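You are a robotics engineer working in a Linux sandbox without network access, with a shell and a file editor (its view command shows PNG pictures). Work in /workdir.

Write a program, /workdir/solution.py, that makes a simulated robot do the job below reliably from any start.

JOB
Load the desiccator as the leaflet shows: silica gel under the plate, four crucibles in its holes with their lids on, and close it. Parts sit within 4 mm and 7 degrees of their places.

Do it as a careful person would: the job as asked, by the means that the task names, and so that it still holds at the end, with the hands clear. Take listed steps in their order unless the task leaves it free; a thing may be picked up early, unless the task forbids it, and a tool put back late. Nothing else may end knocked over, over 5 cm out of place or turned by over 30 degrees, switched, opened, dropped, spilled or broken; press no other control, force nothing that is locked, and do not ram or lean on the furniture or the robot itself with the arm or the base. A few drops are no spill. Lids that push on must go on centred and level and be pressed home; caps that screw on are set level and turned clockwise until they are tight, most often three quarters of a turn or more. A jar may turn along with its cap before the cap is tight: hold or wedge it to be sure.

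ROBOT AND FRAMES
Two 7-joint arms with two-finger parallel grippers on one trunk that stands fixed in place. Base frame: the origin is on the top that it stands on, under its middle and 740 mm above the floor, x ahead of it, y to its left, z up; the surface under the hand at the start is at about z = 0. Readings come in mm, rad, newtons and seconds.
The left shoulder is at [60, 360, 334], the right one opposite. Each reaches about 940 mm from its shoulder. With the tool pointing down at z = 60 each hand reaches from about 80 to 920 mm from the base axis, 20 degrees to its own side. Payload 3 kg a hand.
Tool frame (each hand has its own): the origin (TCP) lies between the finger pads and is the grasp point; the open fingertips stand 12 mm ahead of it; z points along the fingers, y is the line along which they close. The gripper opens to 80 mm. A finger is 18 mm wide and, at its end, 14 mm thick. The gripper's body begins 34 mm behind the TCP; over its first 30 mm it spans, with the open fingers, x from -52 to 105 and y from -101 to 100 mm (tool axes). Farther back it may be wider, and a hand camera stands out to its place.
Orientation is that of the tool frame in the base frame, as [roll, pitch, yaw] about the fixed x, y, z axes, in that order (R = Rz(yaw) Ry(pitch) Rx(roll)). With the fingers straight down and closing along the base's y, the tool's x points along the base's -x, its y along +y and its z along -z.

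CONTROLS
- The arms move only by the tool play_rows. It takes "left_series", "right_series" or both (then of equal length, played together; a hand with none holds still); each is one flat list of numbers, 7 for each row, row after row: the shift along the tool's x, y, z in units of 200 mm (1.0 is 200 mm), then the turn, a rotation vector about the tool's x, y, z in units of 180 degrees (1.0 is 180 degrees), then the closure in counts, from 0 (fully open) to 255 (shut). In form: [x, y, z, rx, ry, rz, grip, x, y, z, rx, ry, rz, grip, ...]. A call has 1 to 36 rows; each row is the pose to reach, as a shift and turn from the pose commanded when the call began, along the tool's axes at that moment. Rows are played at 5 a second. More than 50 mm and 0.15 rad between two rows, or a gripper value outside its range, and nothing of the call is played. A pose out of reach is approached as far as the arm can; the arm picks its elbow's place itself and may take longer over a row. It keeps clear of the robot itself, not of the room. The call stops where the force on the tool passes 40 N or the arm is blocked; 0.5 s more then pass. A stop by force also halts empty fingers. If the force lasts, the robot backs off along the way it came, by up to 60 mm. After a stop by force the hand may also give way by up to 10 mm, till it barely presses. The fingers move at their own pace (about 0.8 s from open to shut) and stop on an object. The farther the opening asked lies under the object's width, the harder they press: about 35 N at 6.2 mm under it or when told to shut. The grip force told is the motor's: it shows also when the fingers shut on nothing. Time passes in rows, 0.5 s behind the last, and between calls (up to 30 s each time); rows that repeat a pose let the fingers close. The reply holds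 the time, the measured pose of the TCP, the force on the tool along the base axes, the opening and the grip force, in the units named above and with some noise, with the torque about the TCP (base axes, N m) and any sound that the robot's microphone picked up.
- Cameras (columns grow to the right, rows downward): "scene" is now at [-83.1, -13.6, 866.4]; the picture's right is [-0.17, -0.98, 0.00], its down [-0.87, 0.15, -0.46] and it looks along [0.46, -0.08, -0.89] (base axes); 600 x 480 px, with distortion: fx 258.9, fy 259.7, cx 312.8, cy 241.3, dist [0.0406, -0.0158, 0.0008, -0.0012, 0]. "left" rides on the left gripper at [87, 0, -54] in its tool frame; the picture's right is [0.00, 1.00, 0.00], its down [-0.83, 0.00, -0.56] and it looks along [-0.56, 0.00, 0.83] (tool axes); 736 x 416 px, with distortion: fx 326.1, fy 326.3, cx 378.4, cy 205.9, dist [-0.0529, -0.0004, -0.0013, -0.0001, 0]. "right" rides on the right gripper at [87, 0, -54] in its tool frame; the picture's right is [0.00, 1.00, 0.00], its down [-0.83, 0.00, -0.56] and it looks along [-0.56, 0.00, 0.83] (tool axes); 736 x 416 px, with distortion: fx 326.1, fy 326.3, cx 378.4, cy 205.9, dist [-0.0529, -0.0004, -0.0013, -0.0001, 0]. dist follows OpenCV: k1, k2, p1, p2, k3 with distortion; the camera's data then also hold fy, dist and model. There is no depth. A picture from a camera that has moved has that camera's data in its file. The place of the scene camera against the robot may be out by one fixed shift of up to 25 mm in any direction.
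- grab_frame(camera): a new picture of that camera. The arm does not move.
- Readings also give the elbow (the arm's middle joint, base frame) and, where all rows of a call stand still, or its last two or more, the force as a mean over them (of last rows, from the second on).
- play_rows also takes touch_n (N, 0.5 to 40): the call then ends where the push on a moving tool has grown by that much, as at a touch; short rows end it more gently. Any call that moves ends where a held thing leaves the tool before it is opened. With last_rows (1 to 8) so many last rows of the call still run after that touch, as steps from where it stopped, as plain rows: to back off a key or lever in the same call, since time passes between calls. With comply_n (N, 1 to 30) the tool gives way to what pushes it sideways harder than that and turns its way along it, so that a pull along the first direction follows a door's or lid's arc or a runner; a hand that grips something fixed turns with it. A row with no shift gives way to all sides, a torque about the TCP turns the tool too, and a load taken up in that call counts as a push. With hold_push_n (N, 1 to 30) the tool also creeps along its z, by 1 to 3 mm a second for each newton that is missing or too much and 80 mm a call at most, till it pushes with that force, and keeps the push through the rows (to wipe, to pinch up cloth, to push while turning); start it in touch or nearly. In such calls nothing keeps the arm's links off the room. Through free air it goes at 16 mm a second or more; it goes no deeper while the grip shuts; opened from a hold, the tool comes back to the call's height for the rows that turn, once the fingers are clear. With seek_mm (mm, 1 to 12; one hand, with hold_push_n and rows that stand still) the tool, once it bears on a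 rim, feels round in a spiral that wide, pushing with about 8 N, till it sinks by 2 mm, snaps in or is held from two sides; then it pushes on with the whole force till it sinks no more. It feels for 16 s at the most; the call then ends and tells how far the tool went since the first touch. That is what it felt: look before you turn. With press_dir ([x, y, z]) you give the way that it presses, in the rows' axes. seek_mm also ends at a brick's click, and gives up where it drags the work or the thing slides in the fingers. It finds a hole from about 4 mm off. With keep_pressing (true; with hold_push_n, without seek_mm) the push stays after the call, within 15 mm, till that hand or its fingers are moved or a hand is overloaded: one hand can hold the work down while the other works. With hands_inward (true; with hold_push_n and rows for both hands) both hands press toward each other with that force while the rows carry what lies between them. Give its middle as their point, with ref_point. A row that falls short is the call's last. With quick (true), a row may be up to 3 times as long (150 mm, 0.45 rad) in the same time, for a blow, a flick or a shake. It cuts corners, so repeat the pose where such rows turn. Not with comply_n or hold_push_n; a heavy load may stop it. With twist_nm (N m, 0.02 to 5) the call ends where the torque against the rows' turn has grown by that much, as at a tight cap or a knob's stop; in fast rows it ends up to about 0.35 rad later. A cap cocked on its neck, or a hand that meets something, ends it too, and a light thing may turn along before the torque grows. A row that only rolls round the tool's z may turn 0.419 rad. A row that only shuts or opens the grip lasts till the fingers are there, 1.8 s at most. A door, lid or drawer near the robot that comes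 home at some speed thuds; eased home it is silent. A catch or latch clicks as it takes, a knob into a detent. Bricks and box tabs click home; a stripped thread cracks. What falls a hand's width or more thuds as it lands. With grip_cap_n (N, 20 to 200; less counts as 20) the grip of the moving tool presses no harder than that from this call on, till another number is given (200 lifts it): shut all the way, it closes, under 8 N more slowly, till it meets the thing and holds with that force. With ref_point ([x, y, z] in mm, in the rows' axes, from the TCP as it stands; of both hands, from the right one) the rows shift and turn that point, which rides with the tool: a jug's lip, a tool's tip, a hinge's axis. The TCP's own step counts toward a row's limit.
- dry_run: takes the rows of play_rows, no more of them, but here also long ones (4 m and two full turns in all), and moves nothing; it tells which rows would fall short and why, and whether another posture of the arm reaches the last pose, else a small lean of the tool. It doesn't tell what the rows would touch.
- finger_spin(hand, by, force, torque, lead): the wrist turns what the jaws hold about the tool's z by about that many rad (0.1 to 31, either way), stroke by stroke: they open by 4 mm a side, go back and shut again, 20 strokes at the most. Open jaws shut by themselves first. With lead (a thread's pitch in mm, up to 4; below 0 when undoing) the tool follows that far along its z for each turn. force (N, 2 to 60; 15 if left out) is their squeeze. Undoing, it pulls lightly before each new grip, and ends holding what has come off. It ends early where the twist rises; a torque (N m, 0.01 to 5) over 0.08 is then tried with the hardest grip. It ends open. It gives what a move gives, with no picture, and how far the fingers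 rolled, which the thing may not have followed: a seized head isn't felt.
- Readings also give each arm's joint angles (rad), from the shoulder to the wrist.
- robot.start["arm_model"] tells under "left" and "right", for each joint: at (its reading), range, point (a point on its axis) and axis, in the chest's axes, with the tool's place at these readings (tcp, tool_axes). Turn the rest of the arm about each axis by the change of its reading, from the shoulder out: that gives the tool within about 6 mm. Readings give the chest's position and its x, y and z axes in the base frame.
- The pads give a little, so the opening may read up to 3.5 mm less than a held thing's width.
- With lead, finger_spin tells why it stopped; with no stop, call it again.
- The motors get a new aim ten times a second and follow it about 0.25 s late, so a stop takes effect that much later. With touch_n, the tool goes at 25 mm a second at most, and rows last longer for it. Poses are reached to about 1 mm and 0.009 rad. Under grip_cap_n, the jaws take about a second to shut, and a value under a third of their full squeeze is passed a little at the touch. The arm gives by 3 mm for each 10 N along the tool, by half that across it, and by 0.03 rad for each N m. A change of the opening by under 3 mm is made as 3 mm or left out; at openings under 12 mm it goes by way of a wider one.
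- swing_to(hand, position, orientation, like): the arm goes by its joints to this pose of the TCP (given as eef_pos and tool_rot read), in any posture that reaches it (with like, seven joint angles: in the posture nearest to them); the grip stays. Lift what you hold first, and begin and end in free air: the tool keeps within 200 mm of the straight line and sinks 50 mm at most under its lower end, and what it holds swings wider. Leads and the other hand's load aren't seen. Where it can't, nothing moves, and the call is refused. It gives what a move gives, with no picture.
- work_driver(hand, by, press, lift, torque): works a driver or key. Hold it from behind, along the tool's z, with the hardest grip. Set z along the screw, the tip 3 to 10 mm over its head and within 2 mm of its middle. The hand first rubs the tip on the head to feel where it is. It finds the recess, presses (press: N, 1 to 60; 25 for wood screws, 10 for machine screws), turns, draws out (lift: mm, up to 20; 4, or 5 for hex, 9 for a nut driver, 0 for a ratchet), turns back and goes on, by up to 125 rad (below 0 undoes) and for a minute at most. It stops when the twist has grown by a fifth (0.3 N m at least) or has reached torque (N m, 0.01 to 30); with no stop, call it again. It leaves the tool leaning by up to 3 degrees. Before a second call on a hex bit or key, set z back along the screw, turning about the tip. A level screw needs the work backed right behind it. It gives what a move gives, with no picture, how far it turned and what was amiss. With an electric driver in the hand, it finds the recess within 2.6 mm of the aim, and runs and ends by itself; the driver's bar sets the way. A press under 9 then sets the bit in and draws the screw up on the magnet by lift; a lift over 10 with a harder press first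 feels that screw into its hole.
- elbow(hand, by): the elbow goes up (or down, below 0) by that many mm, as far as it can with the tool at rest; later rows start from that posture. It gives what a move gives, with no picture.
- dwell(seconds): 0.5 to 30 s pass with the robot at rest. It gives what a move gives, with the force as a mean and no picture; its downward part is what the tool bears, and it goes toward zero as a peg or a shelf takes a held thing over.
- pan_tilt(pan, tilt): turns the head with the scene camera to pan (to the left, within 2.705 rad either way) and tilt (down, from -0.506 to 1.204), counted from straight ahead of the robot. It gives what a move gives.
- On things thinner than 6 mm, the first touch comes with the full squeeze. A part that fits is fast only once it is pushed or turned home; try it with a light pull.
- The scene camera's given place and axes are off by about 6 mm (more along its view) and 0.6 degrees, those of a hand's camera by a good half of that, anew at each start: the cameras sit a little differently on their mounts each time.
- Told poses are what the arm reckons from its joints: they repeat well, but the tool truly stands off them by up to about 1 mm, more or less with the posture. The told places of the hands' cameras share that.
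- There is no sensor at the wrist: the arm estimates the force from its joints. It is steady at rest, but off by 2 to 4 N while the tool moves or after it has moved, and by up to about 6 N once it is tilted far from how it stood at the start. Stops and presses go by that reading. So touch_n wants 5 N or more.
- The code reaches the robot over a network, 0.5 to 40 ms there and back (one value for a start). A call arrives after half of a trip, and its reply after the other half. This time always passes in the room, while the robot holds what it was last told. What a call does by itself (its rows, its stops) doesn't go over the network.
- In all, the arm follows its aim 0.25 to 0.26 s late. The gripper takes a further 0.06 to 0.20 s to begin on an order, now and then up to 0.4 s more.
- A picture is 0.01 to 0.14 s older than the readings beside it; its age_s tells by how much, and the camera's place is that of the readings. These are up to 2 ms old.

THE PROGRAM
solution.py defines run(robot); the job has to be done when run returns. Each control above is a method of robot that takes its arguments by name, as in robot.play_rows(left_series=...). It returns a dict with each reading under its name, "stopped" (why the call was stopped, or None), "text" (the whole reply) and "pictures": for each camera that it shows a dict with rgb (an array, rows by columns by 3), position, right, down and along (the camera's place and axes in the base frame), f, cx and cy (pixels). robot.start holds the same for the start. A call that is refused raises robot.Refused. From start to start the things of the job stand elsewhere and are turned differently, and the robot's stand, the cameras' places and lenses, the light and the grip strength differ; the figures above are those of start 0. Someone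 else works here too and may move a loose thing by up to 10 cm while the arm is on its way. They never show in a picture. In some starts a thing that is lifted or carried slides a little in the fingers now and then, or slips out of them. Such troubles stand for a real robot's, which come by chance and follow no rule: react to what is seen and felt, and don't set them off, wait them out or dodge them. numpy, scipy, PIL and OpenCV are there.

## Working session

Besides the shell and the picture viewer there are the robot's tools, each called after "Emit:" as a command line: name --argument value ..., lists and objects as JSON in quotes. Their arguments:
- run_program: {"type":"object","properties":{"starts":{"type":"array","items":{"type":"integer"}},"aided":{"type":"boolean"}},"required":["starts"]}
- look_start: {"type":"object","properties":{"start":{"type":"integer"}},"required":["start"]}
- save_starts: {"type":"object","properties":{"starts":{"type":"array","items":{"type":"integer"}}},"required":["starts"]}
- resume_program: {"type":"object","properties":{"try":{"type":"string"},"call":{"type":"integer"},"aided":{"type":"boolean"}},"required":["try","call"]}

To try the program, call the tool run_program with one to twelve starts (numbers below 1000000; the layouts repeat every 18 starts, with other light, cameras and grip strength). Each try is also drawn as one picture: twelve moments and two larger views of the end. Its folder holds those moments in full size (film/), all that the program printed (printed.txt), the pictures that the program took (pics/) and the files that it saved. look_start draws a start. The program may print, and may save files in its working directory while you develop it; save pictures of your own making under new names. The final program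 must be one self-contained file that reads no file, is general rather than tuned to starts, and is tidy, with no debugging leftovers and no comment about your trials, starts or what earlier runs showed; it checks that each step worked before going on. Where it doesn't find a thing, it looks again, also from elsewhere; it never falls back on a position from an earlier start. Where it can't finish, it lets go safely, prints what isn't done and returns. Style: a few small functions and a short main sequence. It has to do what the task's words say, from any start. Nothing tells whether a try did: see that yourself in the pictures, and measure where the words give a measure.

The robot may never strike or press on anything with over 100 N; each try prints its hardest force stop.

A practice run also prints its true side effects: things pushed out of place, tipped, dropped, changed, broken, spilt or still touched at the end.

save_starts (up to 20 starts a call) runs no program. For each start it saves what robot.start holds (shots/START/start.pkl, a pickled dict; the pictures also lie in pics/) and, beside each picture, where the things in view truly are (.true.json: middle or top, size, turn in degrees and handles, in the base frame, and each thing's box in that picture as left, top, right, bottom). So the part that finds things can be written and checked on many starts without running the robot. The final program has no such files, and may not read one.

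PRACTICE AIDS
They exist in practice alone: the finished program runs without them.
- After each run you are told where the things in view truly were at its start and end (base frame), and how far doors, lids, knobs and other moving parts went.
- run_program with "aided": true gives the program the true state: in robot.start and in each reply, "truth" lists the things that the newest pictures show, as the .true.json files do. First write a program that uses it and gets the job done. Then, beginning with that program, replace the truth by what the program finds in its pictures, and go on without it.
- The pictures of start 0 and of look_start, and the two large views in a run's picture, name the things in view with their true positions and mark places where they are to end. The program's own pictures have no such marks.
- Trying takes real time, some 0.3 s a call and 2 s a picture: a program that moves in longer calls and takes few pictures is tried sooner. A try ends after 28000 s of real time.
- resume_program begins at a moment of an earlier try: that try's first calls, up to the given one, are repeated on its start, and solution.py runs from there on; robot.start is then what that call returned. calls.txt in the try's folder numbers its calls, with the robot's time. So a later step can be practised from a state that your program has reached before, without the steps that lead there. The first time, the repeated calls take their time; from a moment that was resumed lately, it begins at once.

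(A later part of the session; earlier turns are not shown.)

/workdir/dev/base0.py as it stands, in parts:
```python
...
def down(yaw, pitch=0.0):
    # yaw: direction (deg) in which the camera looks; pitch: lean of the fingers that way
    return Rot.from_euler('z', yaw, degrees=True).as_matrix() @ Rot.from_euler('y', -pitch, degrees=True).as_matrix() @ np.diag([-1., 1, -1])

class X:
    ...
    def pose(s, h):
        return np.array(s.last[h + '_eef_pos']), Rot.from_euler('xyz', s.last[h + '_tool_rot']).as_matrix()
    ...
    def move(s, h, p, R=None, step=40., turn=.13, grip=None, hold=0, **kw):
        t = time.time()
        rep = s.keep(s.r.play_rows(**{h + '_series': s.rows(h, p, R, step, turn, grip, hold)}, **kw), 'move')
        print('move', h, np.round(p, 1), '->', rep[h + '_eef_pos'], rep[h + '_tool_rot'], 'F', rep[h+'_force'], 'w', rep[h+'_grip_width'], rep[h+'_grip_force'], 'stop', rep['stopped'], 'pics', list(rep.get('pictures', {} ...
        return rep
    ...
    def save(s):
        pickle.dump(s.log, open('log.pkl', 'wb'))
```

View /tmp/a.png

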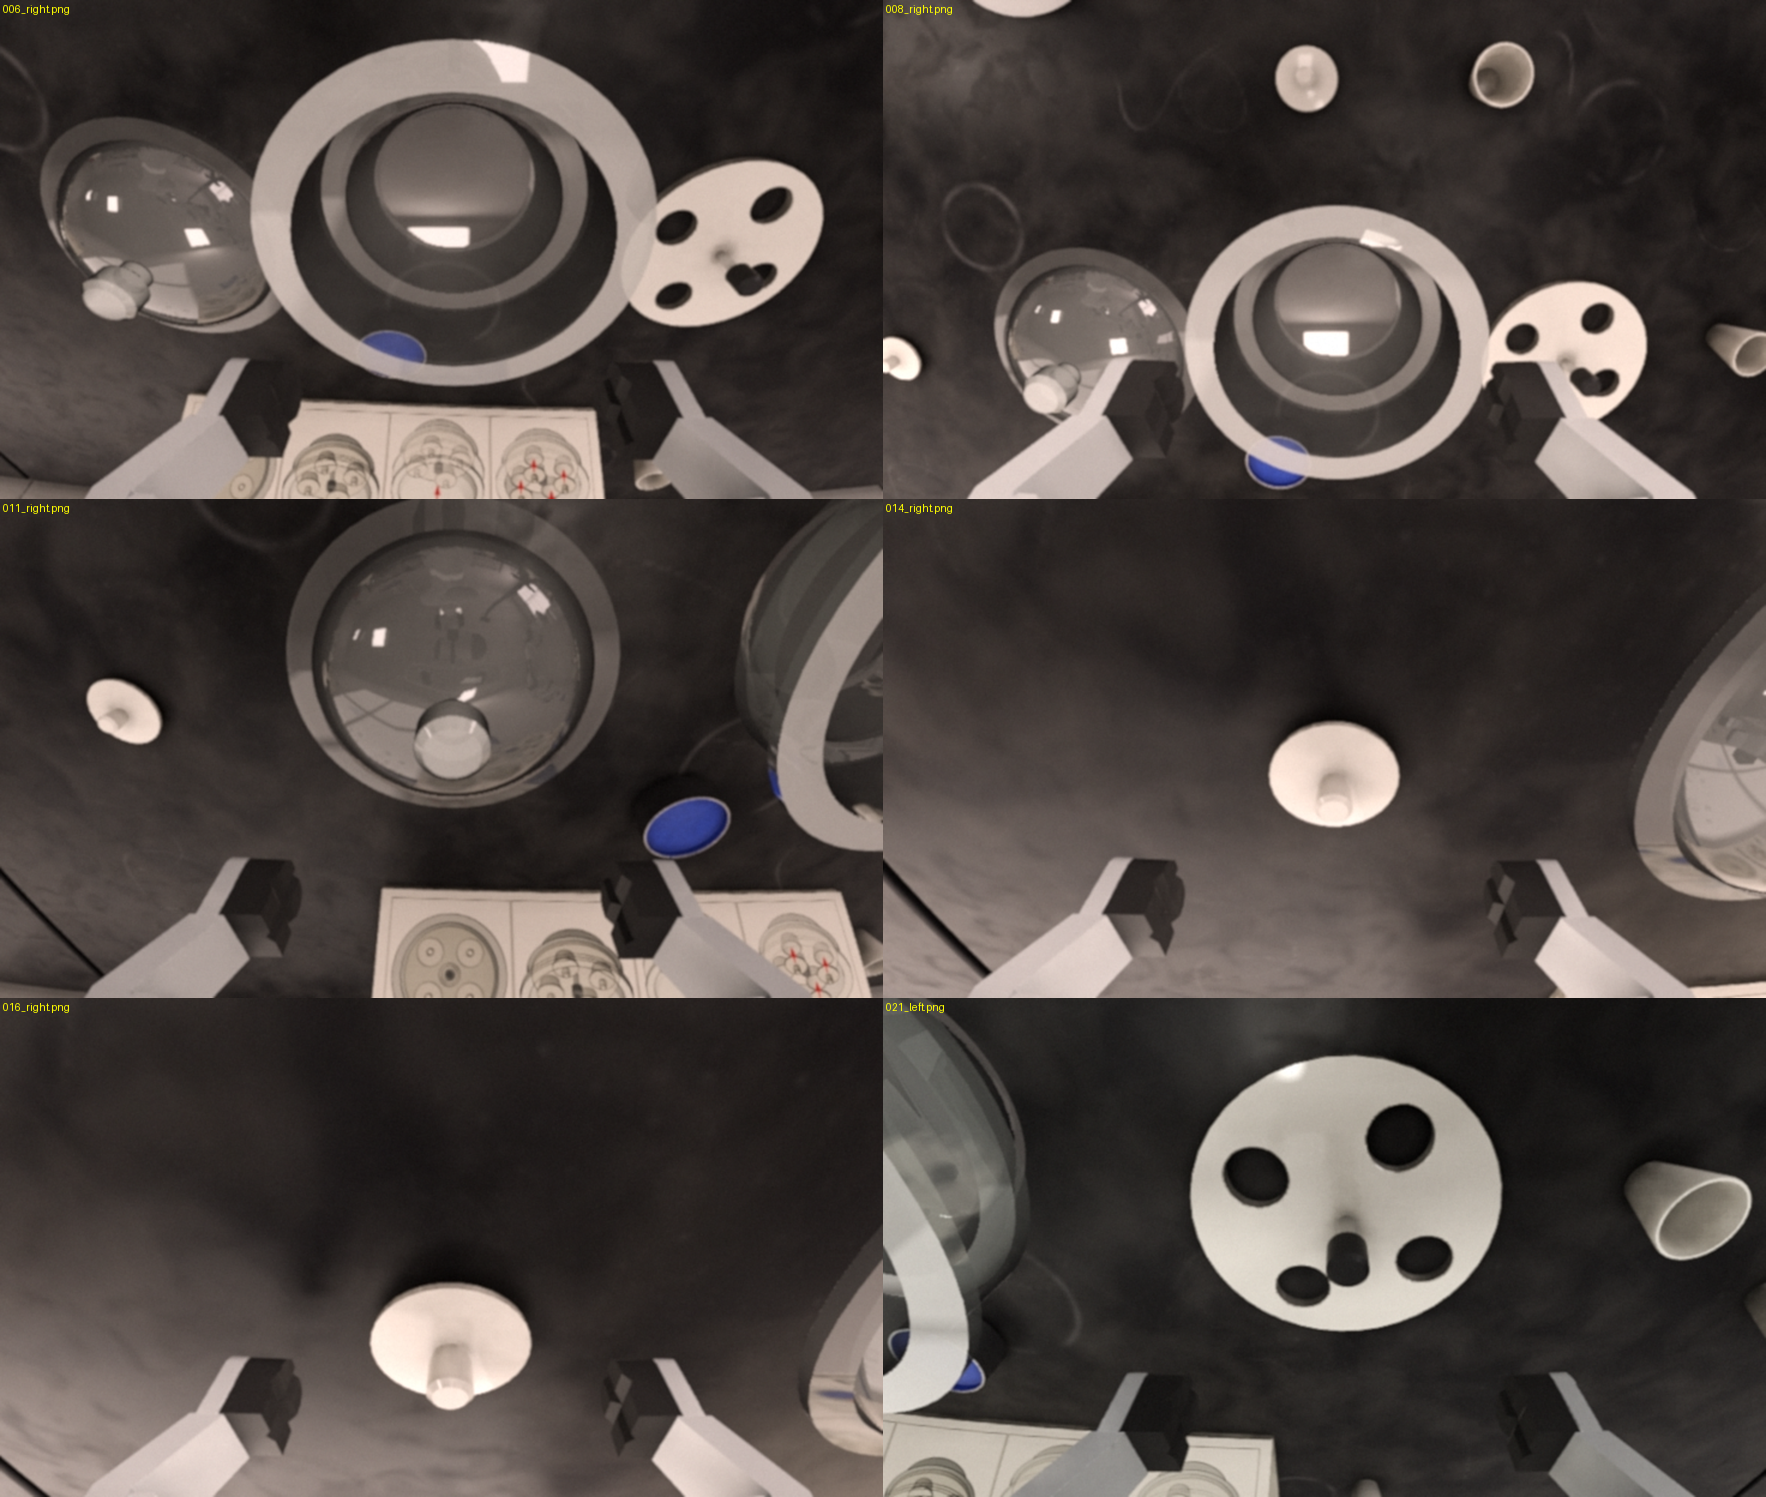

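View /tmp/b.png

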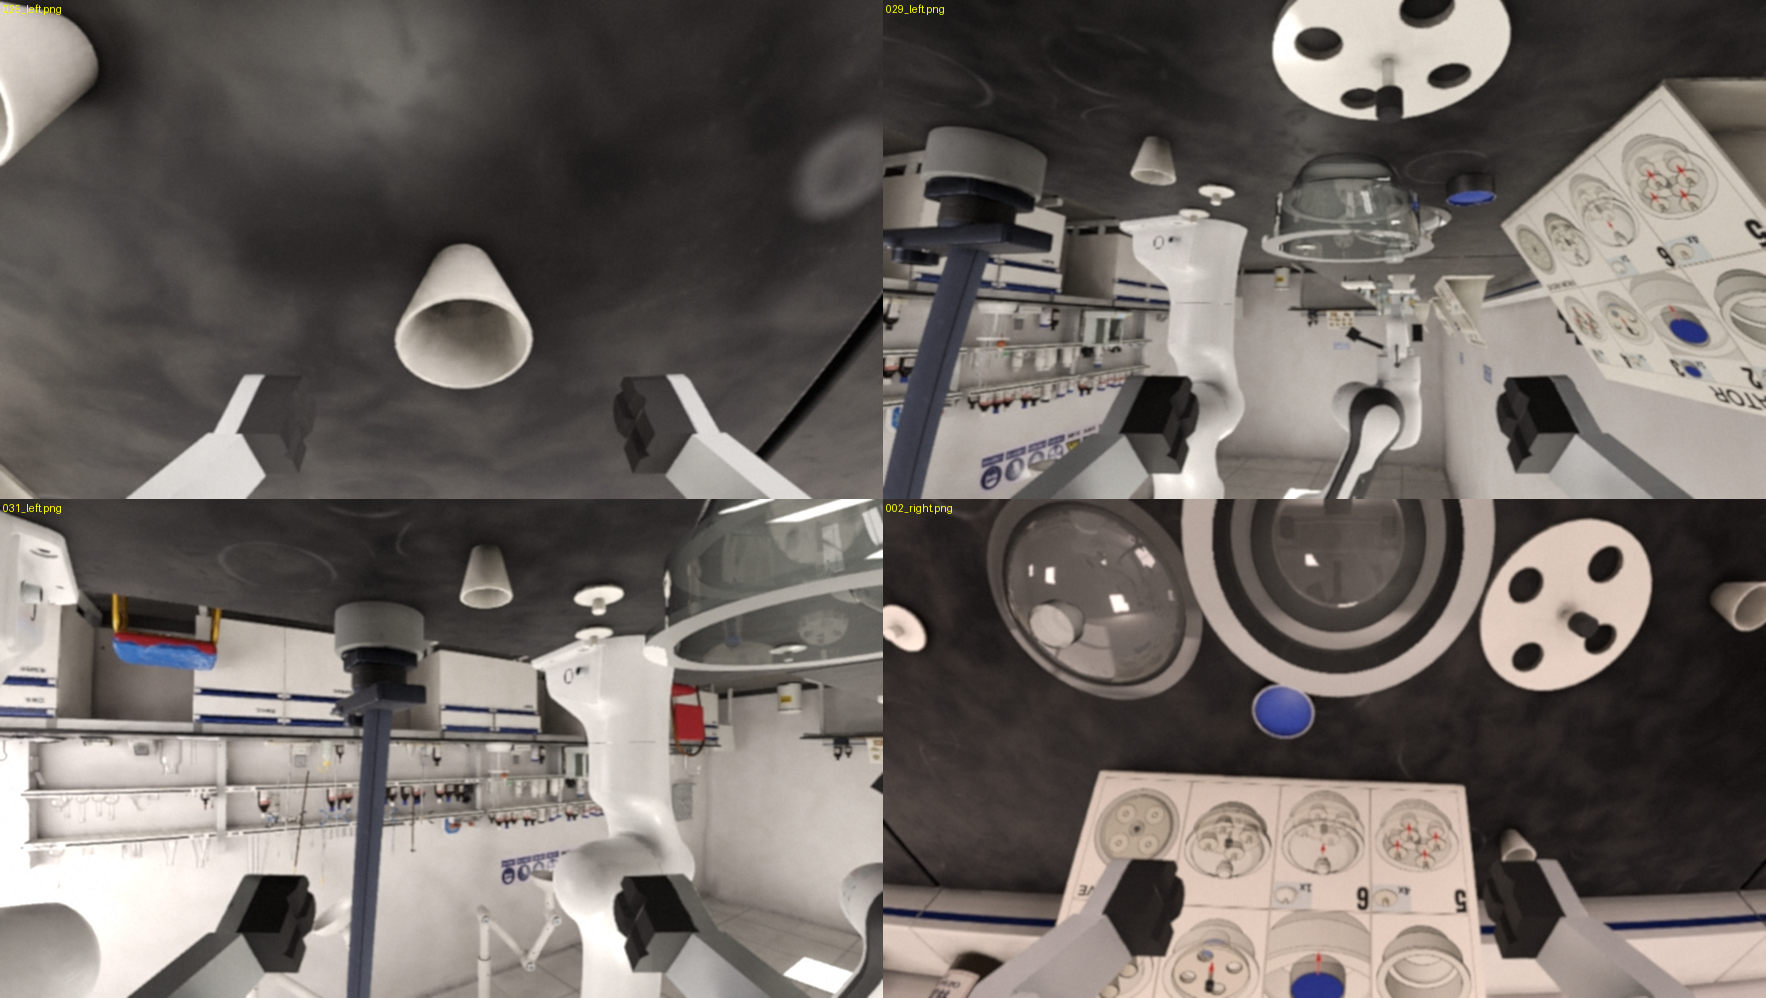

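```bash
cd /workdir; cat dev/base0.py > solution.py; cat >> solution.py <<'E'

def path_rows(x, h, poses):
    p0, R0 = x.pose(h); out = []
    for p, R in poses:
        out += list(R0.T @ (np.array(p, float) - p0) / 200) + list(Rot.from_matrix(R0.T @ R).as_rotvec() / np.pi) + [0]
    return [float(v) for v in out]

def run(robot):
    x = X(robot)
    x.move('left', [400, 500, 300], down(0))
    x.move('right', [380, -150, 250], down(0))
    def probe(h, pts, yaws, via):
        for p in pts:
            for yaw in yaws:
                t = time.time()
                poses = [(via, down(yaw / 2)), ([p[0], p[1], 130], down(yaw)), ([p[0], p[1], 20], down(yaw))]
                try: txt = robot.dry_run(**{h + '_series': path_rows(x, h, poses)})['text']
                except robot.Refused as e: txt = 'REF ' + str(e)
                print(h, p, yaw, '%.1fs' % (time.time() - t), txt)
    probe('right', [(98, -243), (82, -182), (216, -335), (204, -535), (92, -98), (78, 60)], range(-150, 181, 30), [300, -150, 200])
    x.move('right', [400, -500, 300], down(0))
    x.move('left', [380, 100, 250], down(0))
    probe('left', [(98, -243), (82, -182), (216, -335), (92, -98), (78, 60)], range(-150, 181, 30), [300, 0, 200])
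E
```

```text
(no output)
```

Emit:
run_program --starts '[0]'

```text
start 0: the program ran to its end; ended at 12 s after 136 calls; force stops 0; side effects: none; picture: runs/004_start0/film.png
truly, at the start (base frame, mm): glass desiccator middle [354.0, -130.0, 46.0], turned 90.0 degrees; silica gel tin middle [500.0, -183.0, 12.0], turned -169.0 degrees; porcelain plate middle [409.0, 69.0, 24.0], turned 16.0 degrees; crucible middle [465.0, 332.0, 19.0], turned -85.0 degrees; crucible lid middle [98.0, -243.0, 12.0], turned -106.0 degrees; crucible middle [182.0, -22.0, 19.0], turned 146.0 degrees; crucible lid middle [181.0, -153.0, 12.0], turned 132.0 degrees; crucible middle [696.0, 93.0, 19.0], turned -38.0 degrees; crucible lid middle [417.0, -547.0, 12.0], turned 61.0 degrees; crucible middle [390.0, 217.0, 19.0], turned 111.0 degrees; desiccator lid middle [401.0, -343.0, 38.0], turned 82.0 degrees; leaflet middle [694.0, -199.0, 133.0], turned -93.0 degrees
truly, at the end (base frame, mm): glass desiccator middle [354.0, -130.0, 46.0], turned 90.0 degrees; silica gel tin middle [500.0, -183.0, 12.0], turned -169.0 degrees; porcelain plate middle [409.0, 69.0, 24.0], turned 16.0 degrees; crucible middle [465.0, 332.0, 19.0], turned -85.0 degrees; crucible lid middle [98.0, -243.0, 12.0], turned -106.0 degrees; crucible middle [182.0, -22.0, 19.0], turned 146.0 degrees; crucible lid middle [181.0, -153.0, 12.0], turned 132.0 degrees; crucible middle [696.0, 93.0, 19.0], turned -38.0 degrees; crucible lid middle [417.0, -547.0, 12.0], turned 61.0 degrees; crucible middle [390.0, 217.0, 19.0], turned 111.0 degrees; desiccator lid middle [401.0, -343.0, 38.0], turned 82.0 degrees
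the last pose)
left (92, -98) 150 0.3s left hand would fall short: row 2, 3 (row 2: the arm would meet the robot's body; short by 167.0 mm and 0.908 rad; another posture of the arm reaches the last pose)
left (92, -98) 180 0.3s left hand would fall short: row 2, 3 (row 2: the arm would meet the robot's body; short by 203.0 mm and 1.326 rad; another posture of the arm reaches the last pose)
left (78, 60) -150 0.1s every row is in reach
left (78, 60) -120 0.1s every row is in reach
left (78, 60) -90 0.3s left hand would fall short: row 3 (row 3: the arm would meet the robot's body; short by 17.0 mm and 0.0 rad; no clear posture reaches the last pose from here; it does with the tool turned by [0.0, 0.262, 0.0] rad about the base axes)
left (78, 60) -60 0.3s left hand would fall short: row 2, 3 (row 2: the arm would meet the robot's body; short by 12.0 mm and 0.035 rad; no clear posture reaches the last pose from here)
left (78, 60) -30 0.3s left hand would fall short: row 3 (row 3: the arm would meet the robot's body; short by 49.0 mm and 0.0 rad; no clear posture reaches the last pose from here)
left (78, 60) 0 0.2s every row is in reach
left (78, 60) 30 0.2s left hand would fall short: row 2, 3 (row 2: the arm would meet the robot's body; short by 17.0 mm and 0.017 rad; no clear posture reaches the last pose from here; it does with the tool turned by [-0.506, 0.14, 0.0] rad about the base axes)
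left (78, 60) 60 0.3s left hand would fall short: row 3 (row 3: the arm would meet the robot's body; short by 37.0 mm and 0.0 rad; no clear posture reaches the last pose from here; it does with the tool turned by [-0.07, 0.244, 0.0] rad about the base axes)
left (78, 60) 90 0.3s left hand would fall short: row 2, 3 (row 2: the arm would meet the robot's body; short by 48.0 mm and 0.157 rad; no clear posture reaches the last pose from here; it does with the tool turned by [-0.262, 0.0, 0.0] rad about the base axes)
left (78, 60) 120 0.3s left hand would fall short: row 2, 3 (row 2: the arm would meet the robot's body; short by 97.0 mm and 0.419 rad; no clear posture reaches the last pose from here)
left (78, 60) 150 0.3s left hand would fall short: row 2, 3 (row 2: the arm would meet the robot's body; short by 155.0 mm and 0.855 rad; no clear posture reaches the last pose from here)
left (78, 60) 180 0.4s left hand would fall short: row 2, 3 (row 2: the arm would meet the robot's body; short by 196.0 mm and 1.274 rad; another posture of the arm reaches the last pose)
```

```bash
cd /workdir; sed -e 's/hand would fall short: //; s/(1 is at the shoulder)//g; s/no clear posture reaches the last pose from here/NOPOSTURE/; s/the arm would meet/meet/g' runs/004_start0/printed.txt | cut -c1-330
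```

```text
move left [400 500 300] -> [400.7, 499.8, 300.2] [3.141, 0.0, 3.142] F [0.8, 0.9, -1.0] w 80.0 0.2 stop None pics [] clock 2.9 real 1.5
move right [ 380 -150  250] -> [379.6, -150.9, 250.3] [3.14, 0.003, 3.14] F [2.5, 0.2, 0.3] w 80.0 0.1 stop None pics [] clock 5.0 real 1.1
right (98, -243) -150 0.5s right row 2, 3 (row 2: joint 2, 4 at its end ; short by 157.0 mm and 0.873 rad; NOPOSTURE)
right (98, -243) -120 0.2s right row 2, 3 (row 2: joint 2, 4 at its end ; short by 157.0 mm and 0.698 rad; NOPOSTURE)
right (98, -243) -90 0.2s right row 2, 3 (row 2: joint 2, 4 at its end ; short by 157.0 mm and 0.541 rad; NOPOSTURE)
right (98, -243) -60 0.2s right row 2, 3 (row 2: joint 2, 4 at its end ; short by 157.0 mm and 0.349 rad; NOPOSTURE)
right (98, -243) -30 0.2s right row 2, 3 (row 2: joint 2, 4 at its end ; short by 157.0 mm and 0.175 rad; NOPOSTURE)
right (98, -243) 0 0.2s right row 2, 3 (row 2: joint 2, 4 at its end ; short by 157.0 mm and 0.0 rad; NOPOSTURE)
right (98, -243) 30 0.2s right row 2, 3 (row 2: joint 2, 4 at its end ; short by 157.0 mm and 0.175 rad; NOPOSTURE)
right (98, -243) 60 0.2s right row 2, 3 (row 2: joint 2, 4 at its end ; short by 157.0 mm and 0.349 rad; NOPOSTURE)
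right (98, -243) 90 0.2s right row 2, 3 (row 2: joint 2, 4 at its end ; short by 157.0 mm and 0.541 rad; NOPOSTURE)
right (98, -243) 120 0.2s right row 2, 3 (row 2: joint 2, 4 at its end ; short by 157.0 mm and 0.698 rad; NOPOSTURE)
right (98, -243) 150 0.3s right row 2, 3 (row 2: joint 2, 4 at its end ; short by 157.0 mm and 0.873 rad; NOPOSTURE)
right (98, -243) 180 0.4s right row 2, 3 (row 2: joint 2, 4 at its end ; short by 157.0 mm and 3.142 rad; NOPOSTURE)
right (82, -182) -150 0.3s right row 2, 3 (row 2: joint 2, 4 at its end ; short by 141.0 mm and 0.803 rad; NOPOSTURE; it does with the tool turned by [-0.227, -0.14, 0.0] rad about the base axes)
right (82, -182) -120 0.2s right row 2, 3 (row 2: joint 2, 4 at its end ; short by 141.0 mm and 0.628 rad; another posture of the arm reaches the last pose)
right (82, -182) -90 0.2s right row 2, 3 (row 2: joint 2, 4 at its end ; short by 141.0 mm and 0.489 rad; another posture of the arm reaches the last pose)
right (82, -182) -60 0.2s right row 2, 3 (row 2: joint 2, 4 at its end ; short by 140.0 mm and 0.314 rad; another posture of the arm reaches the last pose)
right (82, -182) -30 0.2s right row 2, 3 (row 2: joint 2, 4 at its end ; short by 140.0 mm and 0.157 rad; NOPOSTURE; it does with the tool turned by [-0.454, 0.262, 0.0] rad about the base axes)
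right (82, -182) 0 0.2s right row 2, 3 (row 2: joint 2, 4 at its end ; short by 140.0 mm and 0.0 rad; NOPOSTURE; it does with the tool turned by [-0.524, 0.0, 0.0] rad about the base axes)
right (82, -182) 30 0.2s right row 2, 3 (row 2: joint 2, 4 at its end ; short by 140.0 mm and 0.157 rad; NOPOSTURE; it does with the tool turned by [-0.244, 0.07, 0.0] rad about the base axes)
right (82, -182) 60 0.2s right row 2, 3 (row 2: joint 2, 4 at its end ; short by 140.0 mm and 0.314 rad; NOPOSTURE; it does with the tool turned by [-0.506, -0.14, 0.0] rad about the base axes)
right (82, -182) 90 0.2s right row 2, 3 (row 2: joint 2, 4 at its end ; short by 141.0 mm and 0.489 rad; NOPOSTURE; it does with the tool turned by [-0.524, 0.0, 0.0] rad about the base axes)
right (82, -182) 120 0.3s right row 2, 3 (row 2: joint 2, 4 at its end ; short by 141.0 mm and 0.628 rad; NOPOSTURE; it does with the tool turned by [-0.227, -0.14, 0.0] rad about the base axes)
right (82, -182) 150 0.3s right row 2, 3 (row 2: joint 2, 4 at its end ; short by 141.0 mm and 0.803 rad; NOPOSTURE; it does with the tool turned by [-0.506, -0.14, 0.0] rad about the base axes)
right (82, -182) 180 0.5s right row 2, 3 (row 2: joint 2, 4 at its end ; short by 141.0 mm and 2.845 rad; NOPOSTURE; it does with the tool turned by [-0.524, 0.0, 0.0] rad about the base axes)
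right (216, -335) -150 0.3s right row 2, 3 (row 2: joint 2, 4 at its end ; short by 133.0 mm and 0.82 rad; another posture of the arm reaches the last pose)
right (216, -335) -120 0.2s right row 2, 3 (row 2: joint 2, 4 at its end ; short by 134.0 mm and 0.646 rad; NOPOSTURE; it does with the tool turned by [-0.454, 0.262, 0.0] rad about the base axes)
right (216, -335) -90 0.2s right row 2, 3 (row 2: joint 2, 4 at its end ; short by 133.0 mm and 0.489 rad; NOPOSTURE)
right (216, -335) -60 0.2s right row 2, 3 (row 2: joint 2, 4 at its end ; short by 134.0 mm and 0.332 rad; NOPOSTURE)
right (216, -335) -30 0.2s right row 2, 3 (row 2: joint 2, 4 at its end ; short by 134.0 mm and 0.157 rad; NOPOSTURE; it does with the tool turned by [-0.07, 0.244, 0.0] rad about the base axes)
right (216, -335) 0 0.2s right row 2, 3 (row 2: joint 2, 4 at its end ; short by 134.0 mm and 0.0 rad; NOPOSTURE)
right (216, -335) 30 0.2s right row 2, 3 (row 2: joint 2, 4 at its end ; short by 134.0 mm and 0.157 rad; NOPOSTURE; it does with the tool turned by [0.14, 0.506, 0.0] rad about the base axes)
right (216, -335) 60 0.2s right row 2, 3 (row 2: joint 2, 4 at its end ; short by 134.0 mm and 0.332 rad; NOPOSTURE; it does with the tool turned by [-0.454, 0.262, 0.0] rad about the base axes)
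right (216, -335) 90 0.2s right row 2, 3 (row 2: joint 2, 4 at its end ; short by 133.0 mm and 0.489 rad; NOPOSTURE)
right (216, -335) 120 0.3s right row 2, 3 (row 2: joint 2, 4 at its end ; short by 134.0 mm and 0.646 rad; NOPOSTURE)
right (216, -335) 150 0.3s right row 2, 3 (row 2: joint 2, 4 at its end ; short by 133.0 mm and 0.82 rad; another posture of the arm reaches the last pose)
right (216, -335) 180 0.4s right row 2, 3 (row 2: joint 2, 4 at its end ; short by 134.0 mm and 2.897 rad; another posture of the arm reaches the last pose)
right (204, -535) -150 0.3s right row 2, 3 (row 2: joint 2, 4 at its end ; short by 307.0 mm and 0.995 rad; another posture of the arm reaches the last pose)
right (204, -535) -120 0.2s right row 2, 3 (row 2: joint 2, 4 at its end ; short by 307.0 mm and 0.803 rad; another posture of the arm reaches the last pose)
right (204, -535) -90 0.2s right row 2, 3 (row 2: joint 2, 4 at its end ; short by 307.0 mm and 0.593 rad; another posture of the arm reaches the last pose)
right (204, -535) -60 0.2s right row 2, 3 (row 2: joint 2, 4 at its end ; short by 307.0 mm and 0.401 rad; another posture of the arm reaches the last pose)
right (204, -535) -30 0.2s right row 2, 3 (row 2: joint 2, 4 at its end ; short by 307.0 mm and 0.192 rad; another posture of the arm reaches the last pose)
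right (204, -535) 0 0.2s right row 2, 3 (row 2: joint 2, 4 at its end ; short by 307.0 mm and 0.0 rad; another posture of the arm reaches the last pose)
right (204, -535) 30 0.2s right row 2, 3 (row 2: joint 2, 4 at its end ; short by 307.0 mm and 0.192 rad; another posture of the arm reaches the last pose)
right (204, -535) 60 0.2s right row 2, 3 (row 2: joint 2, 4 at its end ; short by 307.0 mm and 0.401 rad; another posture of the arm reaches the last pose)
right (204, -535) 90 0.2s right row 2, 3 (row 2: joint 2, 4 at its end ; short by 307.0 mm and 0.593 rad; another posture of the arm reaches the last pose)
right (204, -535) 120 0.2s right row 2, 3 (row 2: joint 2, 4 at its end ; short by 307.0 mm and 0.803 rad; another posture of the arm reaches the last pose)
right (204, -535) 150 0.2s right row 2, 3 (row 2: joint 2, 4 at its end ; short by 307.0 mm and 0.995 rad; another posture of the arm reaches the last pose)
right (204, -535) 180 0.4s right row 2, 3 (row 2: joint 2, 4 at its end ; short by 307.0 mm and 3.595 rad; another posture of the arm reaches the last pose)
right (92, -98) -150 0.3s right row 2, 3 (row 2: joint 2, 7 at its end ; short by 116.0 mm and 0.663 rad; another posture of the arm reaches the last pose)
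right (92, -98) -120 0.3s right row 2, 3 (row 2: joint 4, 7 at its end ; short by 71.0 mm and 0.332 rad; another posture of the arm reaches the last pose)
right (92, -98) -90 0.3s right row 2, 3 (row 2: joint 4, 7 at its end ; short by 9.0 mm and 0.035 rad; another posture of the arm reaches the last pose)
right (92, -98) -60 0.2s right row 3 (row 3: meet the robot's body; short by 11.0 mm and 0.0 rad; NOPOSTURE; it does with the tool turned by [-0.14, 0.227, 0.0] rad about the base axes)
right (92, -98) -30 0.2s every row is in reach
right (92, -98) 0 0.2s every row is in reach
right (92, -98) 30 0.2s right row 3 (row 3: meet the robot's body; short by 35.0 mm and 0.0 rad; another posture of the arm reaches the last pose)
right (92, -98) 60 0.2s right row 3 (row 3: meet the robot's body; short by 35.0 mm and 0.0 rad; another posture of the arm reaches the last pose)
right (92, -98) 90 0.2s right row 3 (row 3: meet the robot's body; short by 37.0 mm and 0.0 rad; another posture of the arm reaches the last pose)
right (92, -98) 120 0.2s right row 3 (row 3: meet the robot's body; short by 37.0 mm and 0.0 rad; another posture of the arm reaches the last pose)
right (92, -98) 150 0.3s right row 3 (row 3: meet the robot's body; short by 37.0 mm and 0.0 rad; another posture of the arm reaches the last pose)
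right (92, -98) 180 0.5s right row 2, 3 (row 2: joint 4, 7 at its end ; short by 67.0 mm and 1.396 rad; another posture of the arm reaches the last pose)
right (78, 60) -150 0.3s right row 2, 3 (row 2: meet the robot's body; short by 181.0 mm and 0.768 rad; another posture of the arm reaches the last pose)
right (78, 60) -120 0.3s right row 2, 3 (row 2: meet the robot's body; short by 131.0 mm and 0.436 rad; another posture of the arm reaches the last pose)
right (78, 60) -90 0.2s right row 2, 3 (row 2: meet the robot's body; short by 87.0 mm and 0.209 rad; NOPOSTURE; it does with the tool turned by [0.0, 0.262, 0.0] rad about the base axes)
right (78, 60) -60 0.3s right row 2, 3 (row 2: meet the robot's body; short by 60.0 mm and 0.087 rad; NOPOSTURE)
right (78, 60) -30 0.3s right row 2, 3 (row 2: meet the robot's body; short by 22.0 mm and 0.017 rad; NOPOSTURE)
right (78, 60) 0 0.2s right row 2, 3 (row 2: meet the robot's body; short by 33.0 mm and 0.0 rad; another posture of the arm reaches the last pose)
right (78, 60) 30 0.3s right row 2, 3 (row 2: meet the robot's body; short by 31.0 mm and 0.017 rad; NOPOSTURE; it does with the tool turned by [-0.506, 0.14, 0.0] rad about the base axes)
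right (78, 60) 60 0.3s right row 2, 3 (row 2: meet the robot's body; short by 29.0 mm and 0.052 rad; NOPOSTURE; it does with the tool turned by [-0.07, 0.244, 0.0] rad about the base axes)
right (78, 60) 90 0.3s right row 2, 3 (row 2: meet the robot's body; short by 28.0 mm and 0.07 rad; NOPOSTURE; it does with the tool turned by [-0.262, 0.0, 0.0] rad about the base axes)
right (78, 60) 120 0.3s right row 2, 3 (row 2: meet the robot's body; short by 27.0 mm and 0.087 rad; NOPOSTURE)
right (78, 60) 150 0.3s right row 2, 3 (row 2: meet the robot's body; short by 26.0 mm and 0.105 rad; NOPOSTURE)
right (78, 60) 180 0.6s right row 2, 3 (row 2: meet the robot's body; short by 107.0 mm and 1.606 rad; another posture of the arm reaches the last pose)
move right [ 400 -500  300] -> [400.5, -500.1, 300.6] [3.138, 0.0, 3.141] F [1.8, 0.0, -0.9] w 80.0 0.0 stop None pics [] clock 8.1 real 1.2
move left [380 100 250] -> [379.5, 101.2, 250.7] [3.141, 0.0, 3.142] F [0.1, 1.2, -0.3] w 80.0 0.0 stop None pics [] clock 11.6 real 1.9
left (98, -243) -150 0.6s left row 2, 3 (row 2: meet the other arm; short by 60.0 mm and 0.244 rad; NOPOSTURE)
left (98, -243) -120 0.4s left row 2, 3 (row 2: meet the other arm; short by 59.0 mm and 0.192 rad; NOPOSTURE)
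left (98, -243) -90 0.3s left row 2, 3 (row 2: meet the other arm; short by 59.0 mm and 0.14 rad; NOPOSTURE)
left (98, -243) -60 0.2s left row 2, 3 (row 2: meet the other arm; short by 59.0 mm and 0.087 rad; NOPOSTURE)
left (98, -243) -30 0.3s left row 2, 3 (row 2: meet the other arm; short by 59.0 mm and 0.052 rad; NOPOSTURE)
left (98, -243) 0 0.3s left row 2, 3 (row 2: meet the other arm; short by 61.0 mm and 0.0 rad; NOPOSTURE)
left (98, -243) 30 0.2s left row 2, 3 (row 2: meet the other arm; short by 59.0 mm and 0.052 rad; NOPOSTURE)
left (98, -243) 60 0.2s left row 2, 3 (row 2: meet the other arm; short by 59.0 mm and 0.087 rad; NOPOSTURE)
left (98, -243) 90 0.2s left row 2, 3 (row 2: meet the robot's body; short by 117.0 mm and 0.279 rad; NOPOSTURE)
left (98, -243) 120 0.3s left row 2, 3 (row 2: meet the robot's body; short by 183.0 mm and 0.593 rad; NOPOSTURE)
left (98, -243) 150 0.3s left row 2, 3 (row 2: meet the robot's body; short by 237.0 mm and 0.96 rad; NOPOSTURE)
left (98, -243) 180 0.3s left row 2, 3 (row 2: meet the robot's body; short by 280.0 mm and 1.379 rad; NOPOSTURE)
left (82, -182) -150 0.3s left row 2, 3 (row 2: meet the other arm; short by 15.0 mm and 0.07 rad; NOPOSTURE; it does with the tool turned by [-0.227, -0.122, 0.0] rad about the base axes)
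left (82, -182) -120 0.3s left row 2, 3 (row 2: meet the other arm; short by 16.0 mm and 0.052 rad; another posture of the arm reaches the last pose)
left (82, -182) -90 0.2s left row 2, 3 (row 2: meet the other arm; short by 15.0 mm and 0.035 rad; another posture of the arm reaches the last pose)
left (82, -182) -60 0.2s left row 2, 3 (row 2: meet the other arm; short by 15.0 mm and 0.035 rad; another posture of the arm reaches the last pose)
left (82, -182) -30 0.2s left row 2, 3 (row 2: meet the other arm; short by 15.0 mm and 0.017 rad; NOPOSTURE; it does with the tool turned by [-0.454, 0.262, 0.0] rad about the base axes)
left (82, -182) 0 0.2s left row 2, 3 (row 2: meet the other arm; short by 15.0 mm and 0.0 rad; NOPOSTURE; it does with the tool turned by [-0.524, 0.0, 0.0] rad about the base axes)
left (82, -182) 30 0.2s left row 2, 3 (row 2: meet the other arm; short by 17.0 mm and 0.017 rad; NOPOSTURE; it does with the tool turned by [-0.227, -0.122, 0.0] rad about the base axes)
left (82, -182) 60 0.3s left row 2, 3 (row 2: meet the robot's body; short by 44.0 mm and 0.087 rad; NOPOSTURE; it does with the tool turned by [-0.244, -0.07, 0.0] rad about the base axes)
left (82, -182) 90 0.3s left row 2, 3 (row 2: meet the robot's body; short by 110.0 mm and 0.297 rad; NOPOSTURE; it does with the tool turned by [-0.524, 0.0, 0.0] rad about the base axes)
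left (82, -182) 120 0.3s left row 2, 3 (row 2: meet the robot's body; short by 164.0 mm and 0.593 rad; NOPOSTURE; it does with the tool turned by [-0.244, 0.07, 0.0] rad about the base axes)
left (82, -182) 150 0.3s left row 2, 3 (row 2: meet the robot's body; short by 210.0 mm and 0.942 rad; NOPOSTURE; it does with the tool turned by [-0.454, 0.262, 0.0] rad about the base axes)
left (82, -182) 180 0.3s left row 2, 3 (row 2: meet the robot's body; short by 252.0 mm and 1.361 rad; NOPOSTURE; it does with the tool turned by [-0.524, 0.0, 0.0] rad about the base axes)
left (216, -335) -150 0.4s left row 2 (row 2: meet the other arm; short by 18.0 mm and 0.07 rad; another posture of the arm reaches the last pose)
left (216, -335) -120 0.3s left row 2, 3 (row 2: meet the other arm; short by 22.0 mm and 0.07 rad; NOPOSTURE; it does with the tool turned by [-0.454, 0.262, 0.0] rad about the base axes)
left (216, -335) -90 0.3s left row 2, 3 (row 2: meet the other arm; short by 32.0 mm and 0.07 rad; NOPOSTURE)
left (216, -335) -60 0.3s left row 2, 3 (row 2: meet the other arm; short by 44.0 mm and 0.07 rad; NOPOSTURE)
left (216, -335) -30 0.3s left row 2, 3 (row 2: meet the other arm; short by 44.0 mm and 0.035 rad; NOPOSTURE; it does with the tool turned by [-0.07, 0.244, 0.0] rad about the base axes)
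left (216, -335) 0 0.3s left row 2, 3 (row 2: meet the other arm; short by 44.0 mm and 0.0 rad; NOPOSTURE)
left (216, -335) 30 0.3s left row 2, 3 (row 2: meet the other arm; short by 55.0 mm and 0.035 rad; NOPOSTURE)
left (216, -335) 60 0.3s left row 2, 3 (row 2: meet the other arm; short by 105.0 mm and 0.157 rad; NOPOSTURE; it does with the tool turned by [-0.454, 0.262, 0.0] rad about the base axes)
left (216, -335) 90 0.3s left row 2, 3 (row 2: meet the other arm; short by 154.0 mm and 0.349 rad; NOPOSTURE)
left (216, -335) 120 0.3s left row 2, 3 (row 2: meet the robot's body; short by 198.0 mm and 0.593 rad; NOPOSTURE)
left (216, -335) 150 0.3s left row 2, 3 (row 2: meet the robot's body; short by 259.0 mm and 0.96 rad; NOPOSTURE; it does with the tool turned by [-0.227, 0.14, 0.0] rad about the base axes)
left (216, -335) 180 0.3s left row 2, 3 (row 2: meet the robot's body; short by 308.0 mm and 1.379 rad; another posture of the arm reaches the last pose)
left (92, -98) -150 0.1s every row is in reach
left (92, -98) -120 0.1s every row is in reach
left (92, -98) -90 0.1s every row is in reach
left (92, -98) -60 0.2s left row 3 (row 3: meet the robot's body; short by 12.0 mm and 0.0 rad; NOPOSTURE; it does with the tool turned by [-0.122, 0.227, 0.0] rad about the base axes)
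left (92, -98) -30 0.2s every row is in reach
left (92, -98) 0 0.1s every row is in reach
left (92, -98) 30 0.2s left row 2, 3 (row 2: meet the robot's body; short by 8.0 mm and 0.0 rad; another posture of the arm reaches the last pose)
left (92, -98) 60 0.2s left row 2, 3 (row 2: meet the robot's body; short by 33.0 mm and 0.07 rad; another posture of the arm reaches the last pose)
left (92, -98) 90 0.2s left row 2, 3 (row 2: meet the robot's body; short by 76.0 mm and 0.262 rad; another posture of the arm reaches the last pose)
left (92, -98) 120 0.3s left row 2, 3 (row 2: meet the robot's body; short by 126.0 mm and 0.559 rad; another posture of the arm reaches the last pose)
left (92, -98) 150 0.3s left row 2, 3 (row 2: meet the robot's body; short by 167.0 mm and 0.908 rad; another posture of the arm reaches the last pose)
left (92, -98) 180 0.3s left row 2, 3 (row 2: meet the robot's body; short by 203.0 mm and 1.326 rad; another posture of the arm reaches the last pose)
left (78, 60) -150 0.1s every row is in reach
left (78, 60) -120 0.1s every row is in reach
left (78, 60) -90 0.3s left row 3 (row 3: meet the robot's body; short by 17.0 mm and 0.0 rad; NOPOSTURE; it does with the tool turned by [0.0, 0.262, 0.0] rad about the base axes)
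left (78, 60) -60 0.3s left row 2, 3 (row 2: meet the robot's body; short by 12.0 mm and 0.035 rad; NOPOSTURE)
left (78, 60) -30 0.3s left row 3 (row 3: meet the robot's body; short by 49.0 mm and 0.0 rad; NOPOSTURE)
left (78, 60) 0 0.2s every row is in reach
left (78, 60) 30 0.2s left row 2, 3 (row 2: meet the robot's body; short by 17.0 mm and 0.017 rad; NOPOSTURE; it does with the tool turned by [-0.506, 0.14, 0.0] rad about the base axes)
left (78, 60) 60 0.3s left row 3 (row 3: meet the robot's body; short by 37.0 mm and 0.0 rad; NOPOSTURE; it does with the tool turned by [-0.07, 0.244, 0.0] rad about the base axes)
left (78, 60) 90 0.3s left row 2, 3 (row 2: meet the robot's body; short by 48.0 mm and 0.157 rad; NOPOSTURE; it does with the tool turned by [-0.262, 0.0, 0.0] rad about the base axes)
left (78, 60) 120 0.3s left row 2, 3 (row 2: meet the robot's body; short by 97.0 mm and 0.419 rad; NOPOSTURE)
left (78, 60) 150 0.3s left row 2, 3 (row 2: meet the robot's body; short by 155.0 mm and 0.855 rad; NOPOSTURE)
left (78, 60) 180 0.4s left row 2, 3 (row 2: meet the robot's body; short by 196.0 mm and 1.274 rad; another posture of the arm reaches the last pose)
```

```bash
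cd /workdir; cat > dev/cam.py <<'E'
import numpy as np, cv2, json
from PIL import Image
class Cam:
    def __init__(s, d, rgb=None):
        s.p=np.array(d['position'],float); R=np.array([d['right'],d['down'],d['along']],float).T
        u,_,vt=np.linalg.svd(R); s.R=u@vt
        s.K=np.array([[d['f'],0,d['cx']],[0,d['fy'],d['cy']],[0,0,1.]]); s.dist=np.array(d['dist'],float)
        s.rgb=d.get('rgb') if rgb is None else rgb
    def proj(s,P):
        c=(np.asarray(P,float)-s.p)@s.R; x=c[...,0]/c[...,2]; y=c[...,1]/c[...,2]
        k1,k2,p1,p2,k3=s.dist; r=x*x+y*y; g=1+k1*r+k2*r*r+k3*r**3
        return np.stack([s.K[0,0]*(x*g+2*p1*x*y+p2*(r+2*x*x))+s.K[0,2], s.K[1,1]*(y*g+p1*(r+2*y*y)+2*p2*x*y)+s.K[1,2]],-1)
    def ray(s,uv):
        n=cv2.undistortPoints(np.asarray(uv,float).reshape(-1,1,2),s.K,s.dist).reshape(-1,2)
        return np.c_[n,np.ones(len(n))]@s.R.T
    def at(s,uv,z):
        d=s.ray(uv); return s.p+d*((z-s.p[2])/d[:,2])[:,None]
def load(f):
    return Cam(json.load(open(f[:-4]+'.json')), np.array(Image.open(f).convert('RGB')))
def tri(obs):
    A=np.zeros((3,3)); b=np.zeros(3)
    for c,uv in obs:
        d=c.ray(uv)[0]; d/=np.linalg.norm(d); M=np.eye(3)-np.outer(d,d); A+=M; b+=M@c.p
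    return np.linalg.solve(A,b)
def circ(c,r,z,n=90):
    a=np.linspace(0,2*np.pi,n,endpoint=False); return np.c_[c[0]+r*np.cos(a),c[1]+r*np.sin(a),np.full(n,z)]
def draw(cam, curves, scale=2, crop=None):
    im=cv2.resize(cam.rgb,None,fx=scale,fy=scale,interpolation=cv2.INTER_CUBIC)
    for P,col in curves:
        ok=((P-cam.p)@cam.R)[:,2]>10
        for u in cam.proj(P[ok]):
            if abs(u).max()<3000: cv2.circle(im,tuple(int(v) for v in np.round((u+.5)*scale-.5)),1,col,-1)
    if crop: im=im[crop[1]*scale:crop[3]*scale,crop[0]*scale:crop[2]*scale]
    return im
E
cat > /tmp/t.py <<'E'
import sys; sys.path.insert(0,'/workdir/dev')
from cam import *
P='/workdir/runs/003_start0/pics/'
a=load(P+'029_left.png'); b=load(P+'031_left.png'); s=load(P+'032_scene.png')
def line(p,q,n=40): return np.linspace(p,q,n)
cur=[(circ((0,0),50,0),(255,0,0)),(circ((0,0),50,40),(255,0,0)),(line([0,0,0],[0,0,900],91),(0,255,0)),(circ((60,-360),60,0),(0,255,255)),(circ((60,-360),60,140),(0,255,255)),(circ((60,360),60,0),(0,255,255))]
A=draw(a,cur,2,(0,60,368,416))[::-1,::-1]; B=draw(b,cur,2,(230,60,620,416))[::-1,::-1]; S=draw(s,cur,3,(120,243,450,480))
h=min(A.shape[0],S.shape[0]); Image.fromarray(np.hstack([A[:h],B[:h],S[:h]])).resize((2000,int(h*2000/(A.shape[1]+B.shape[1]+S.shape[1])))).save('/tmp/a.png')
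print(a.p,b.p)
E
python3 /tmp/t.py
```

```text
[417.4 297.  175.9] [430.5 147.1 159.8]
```

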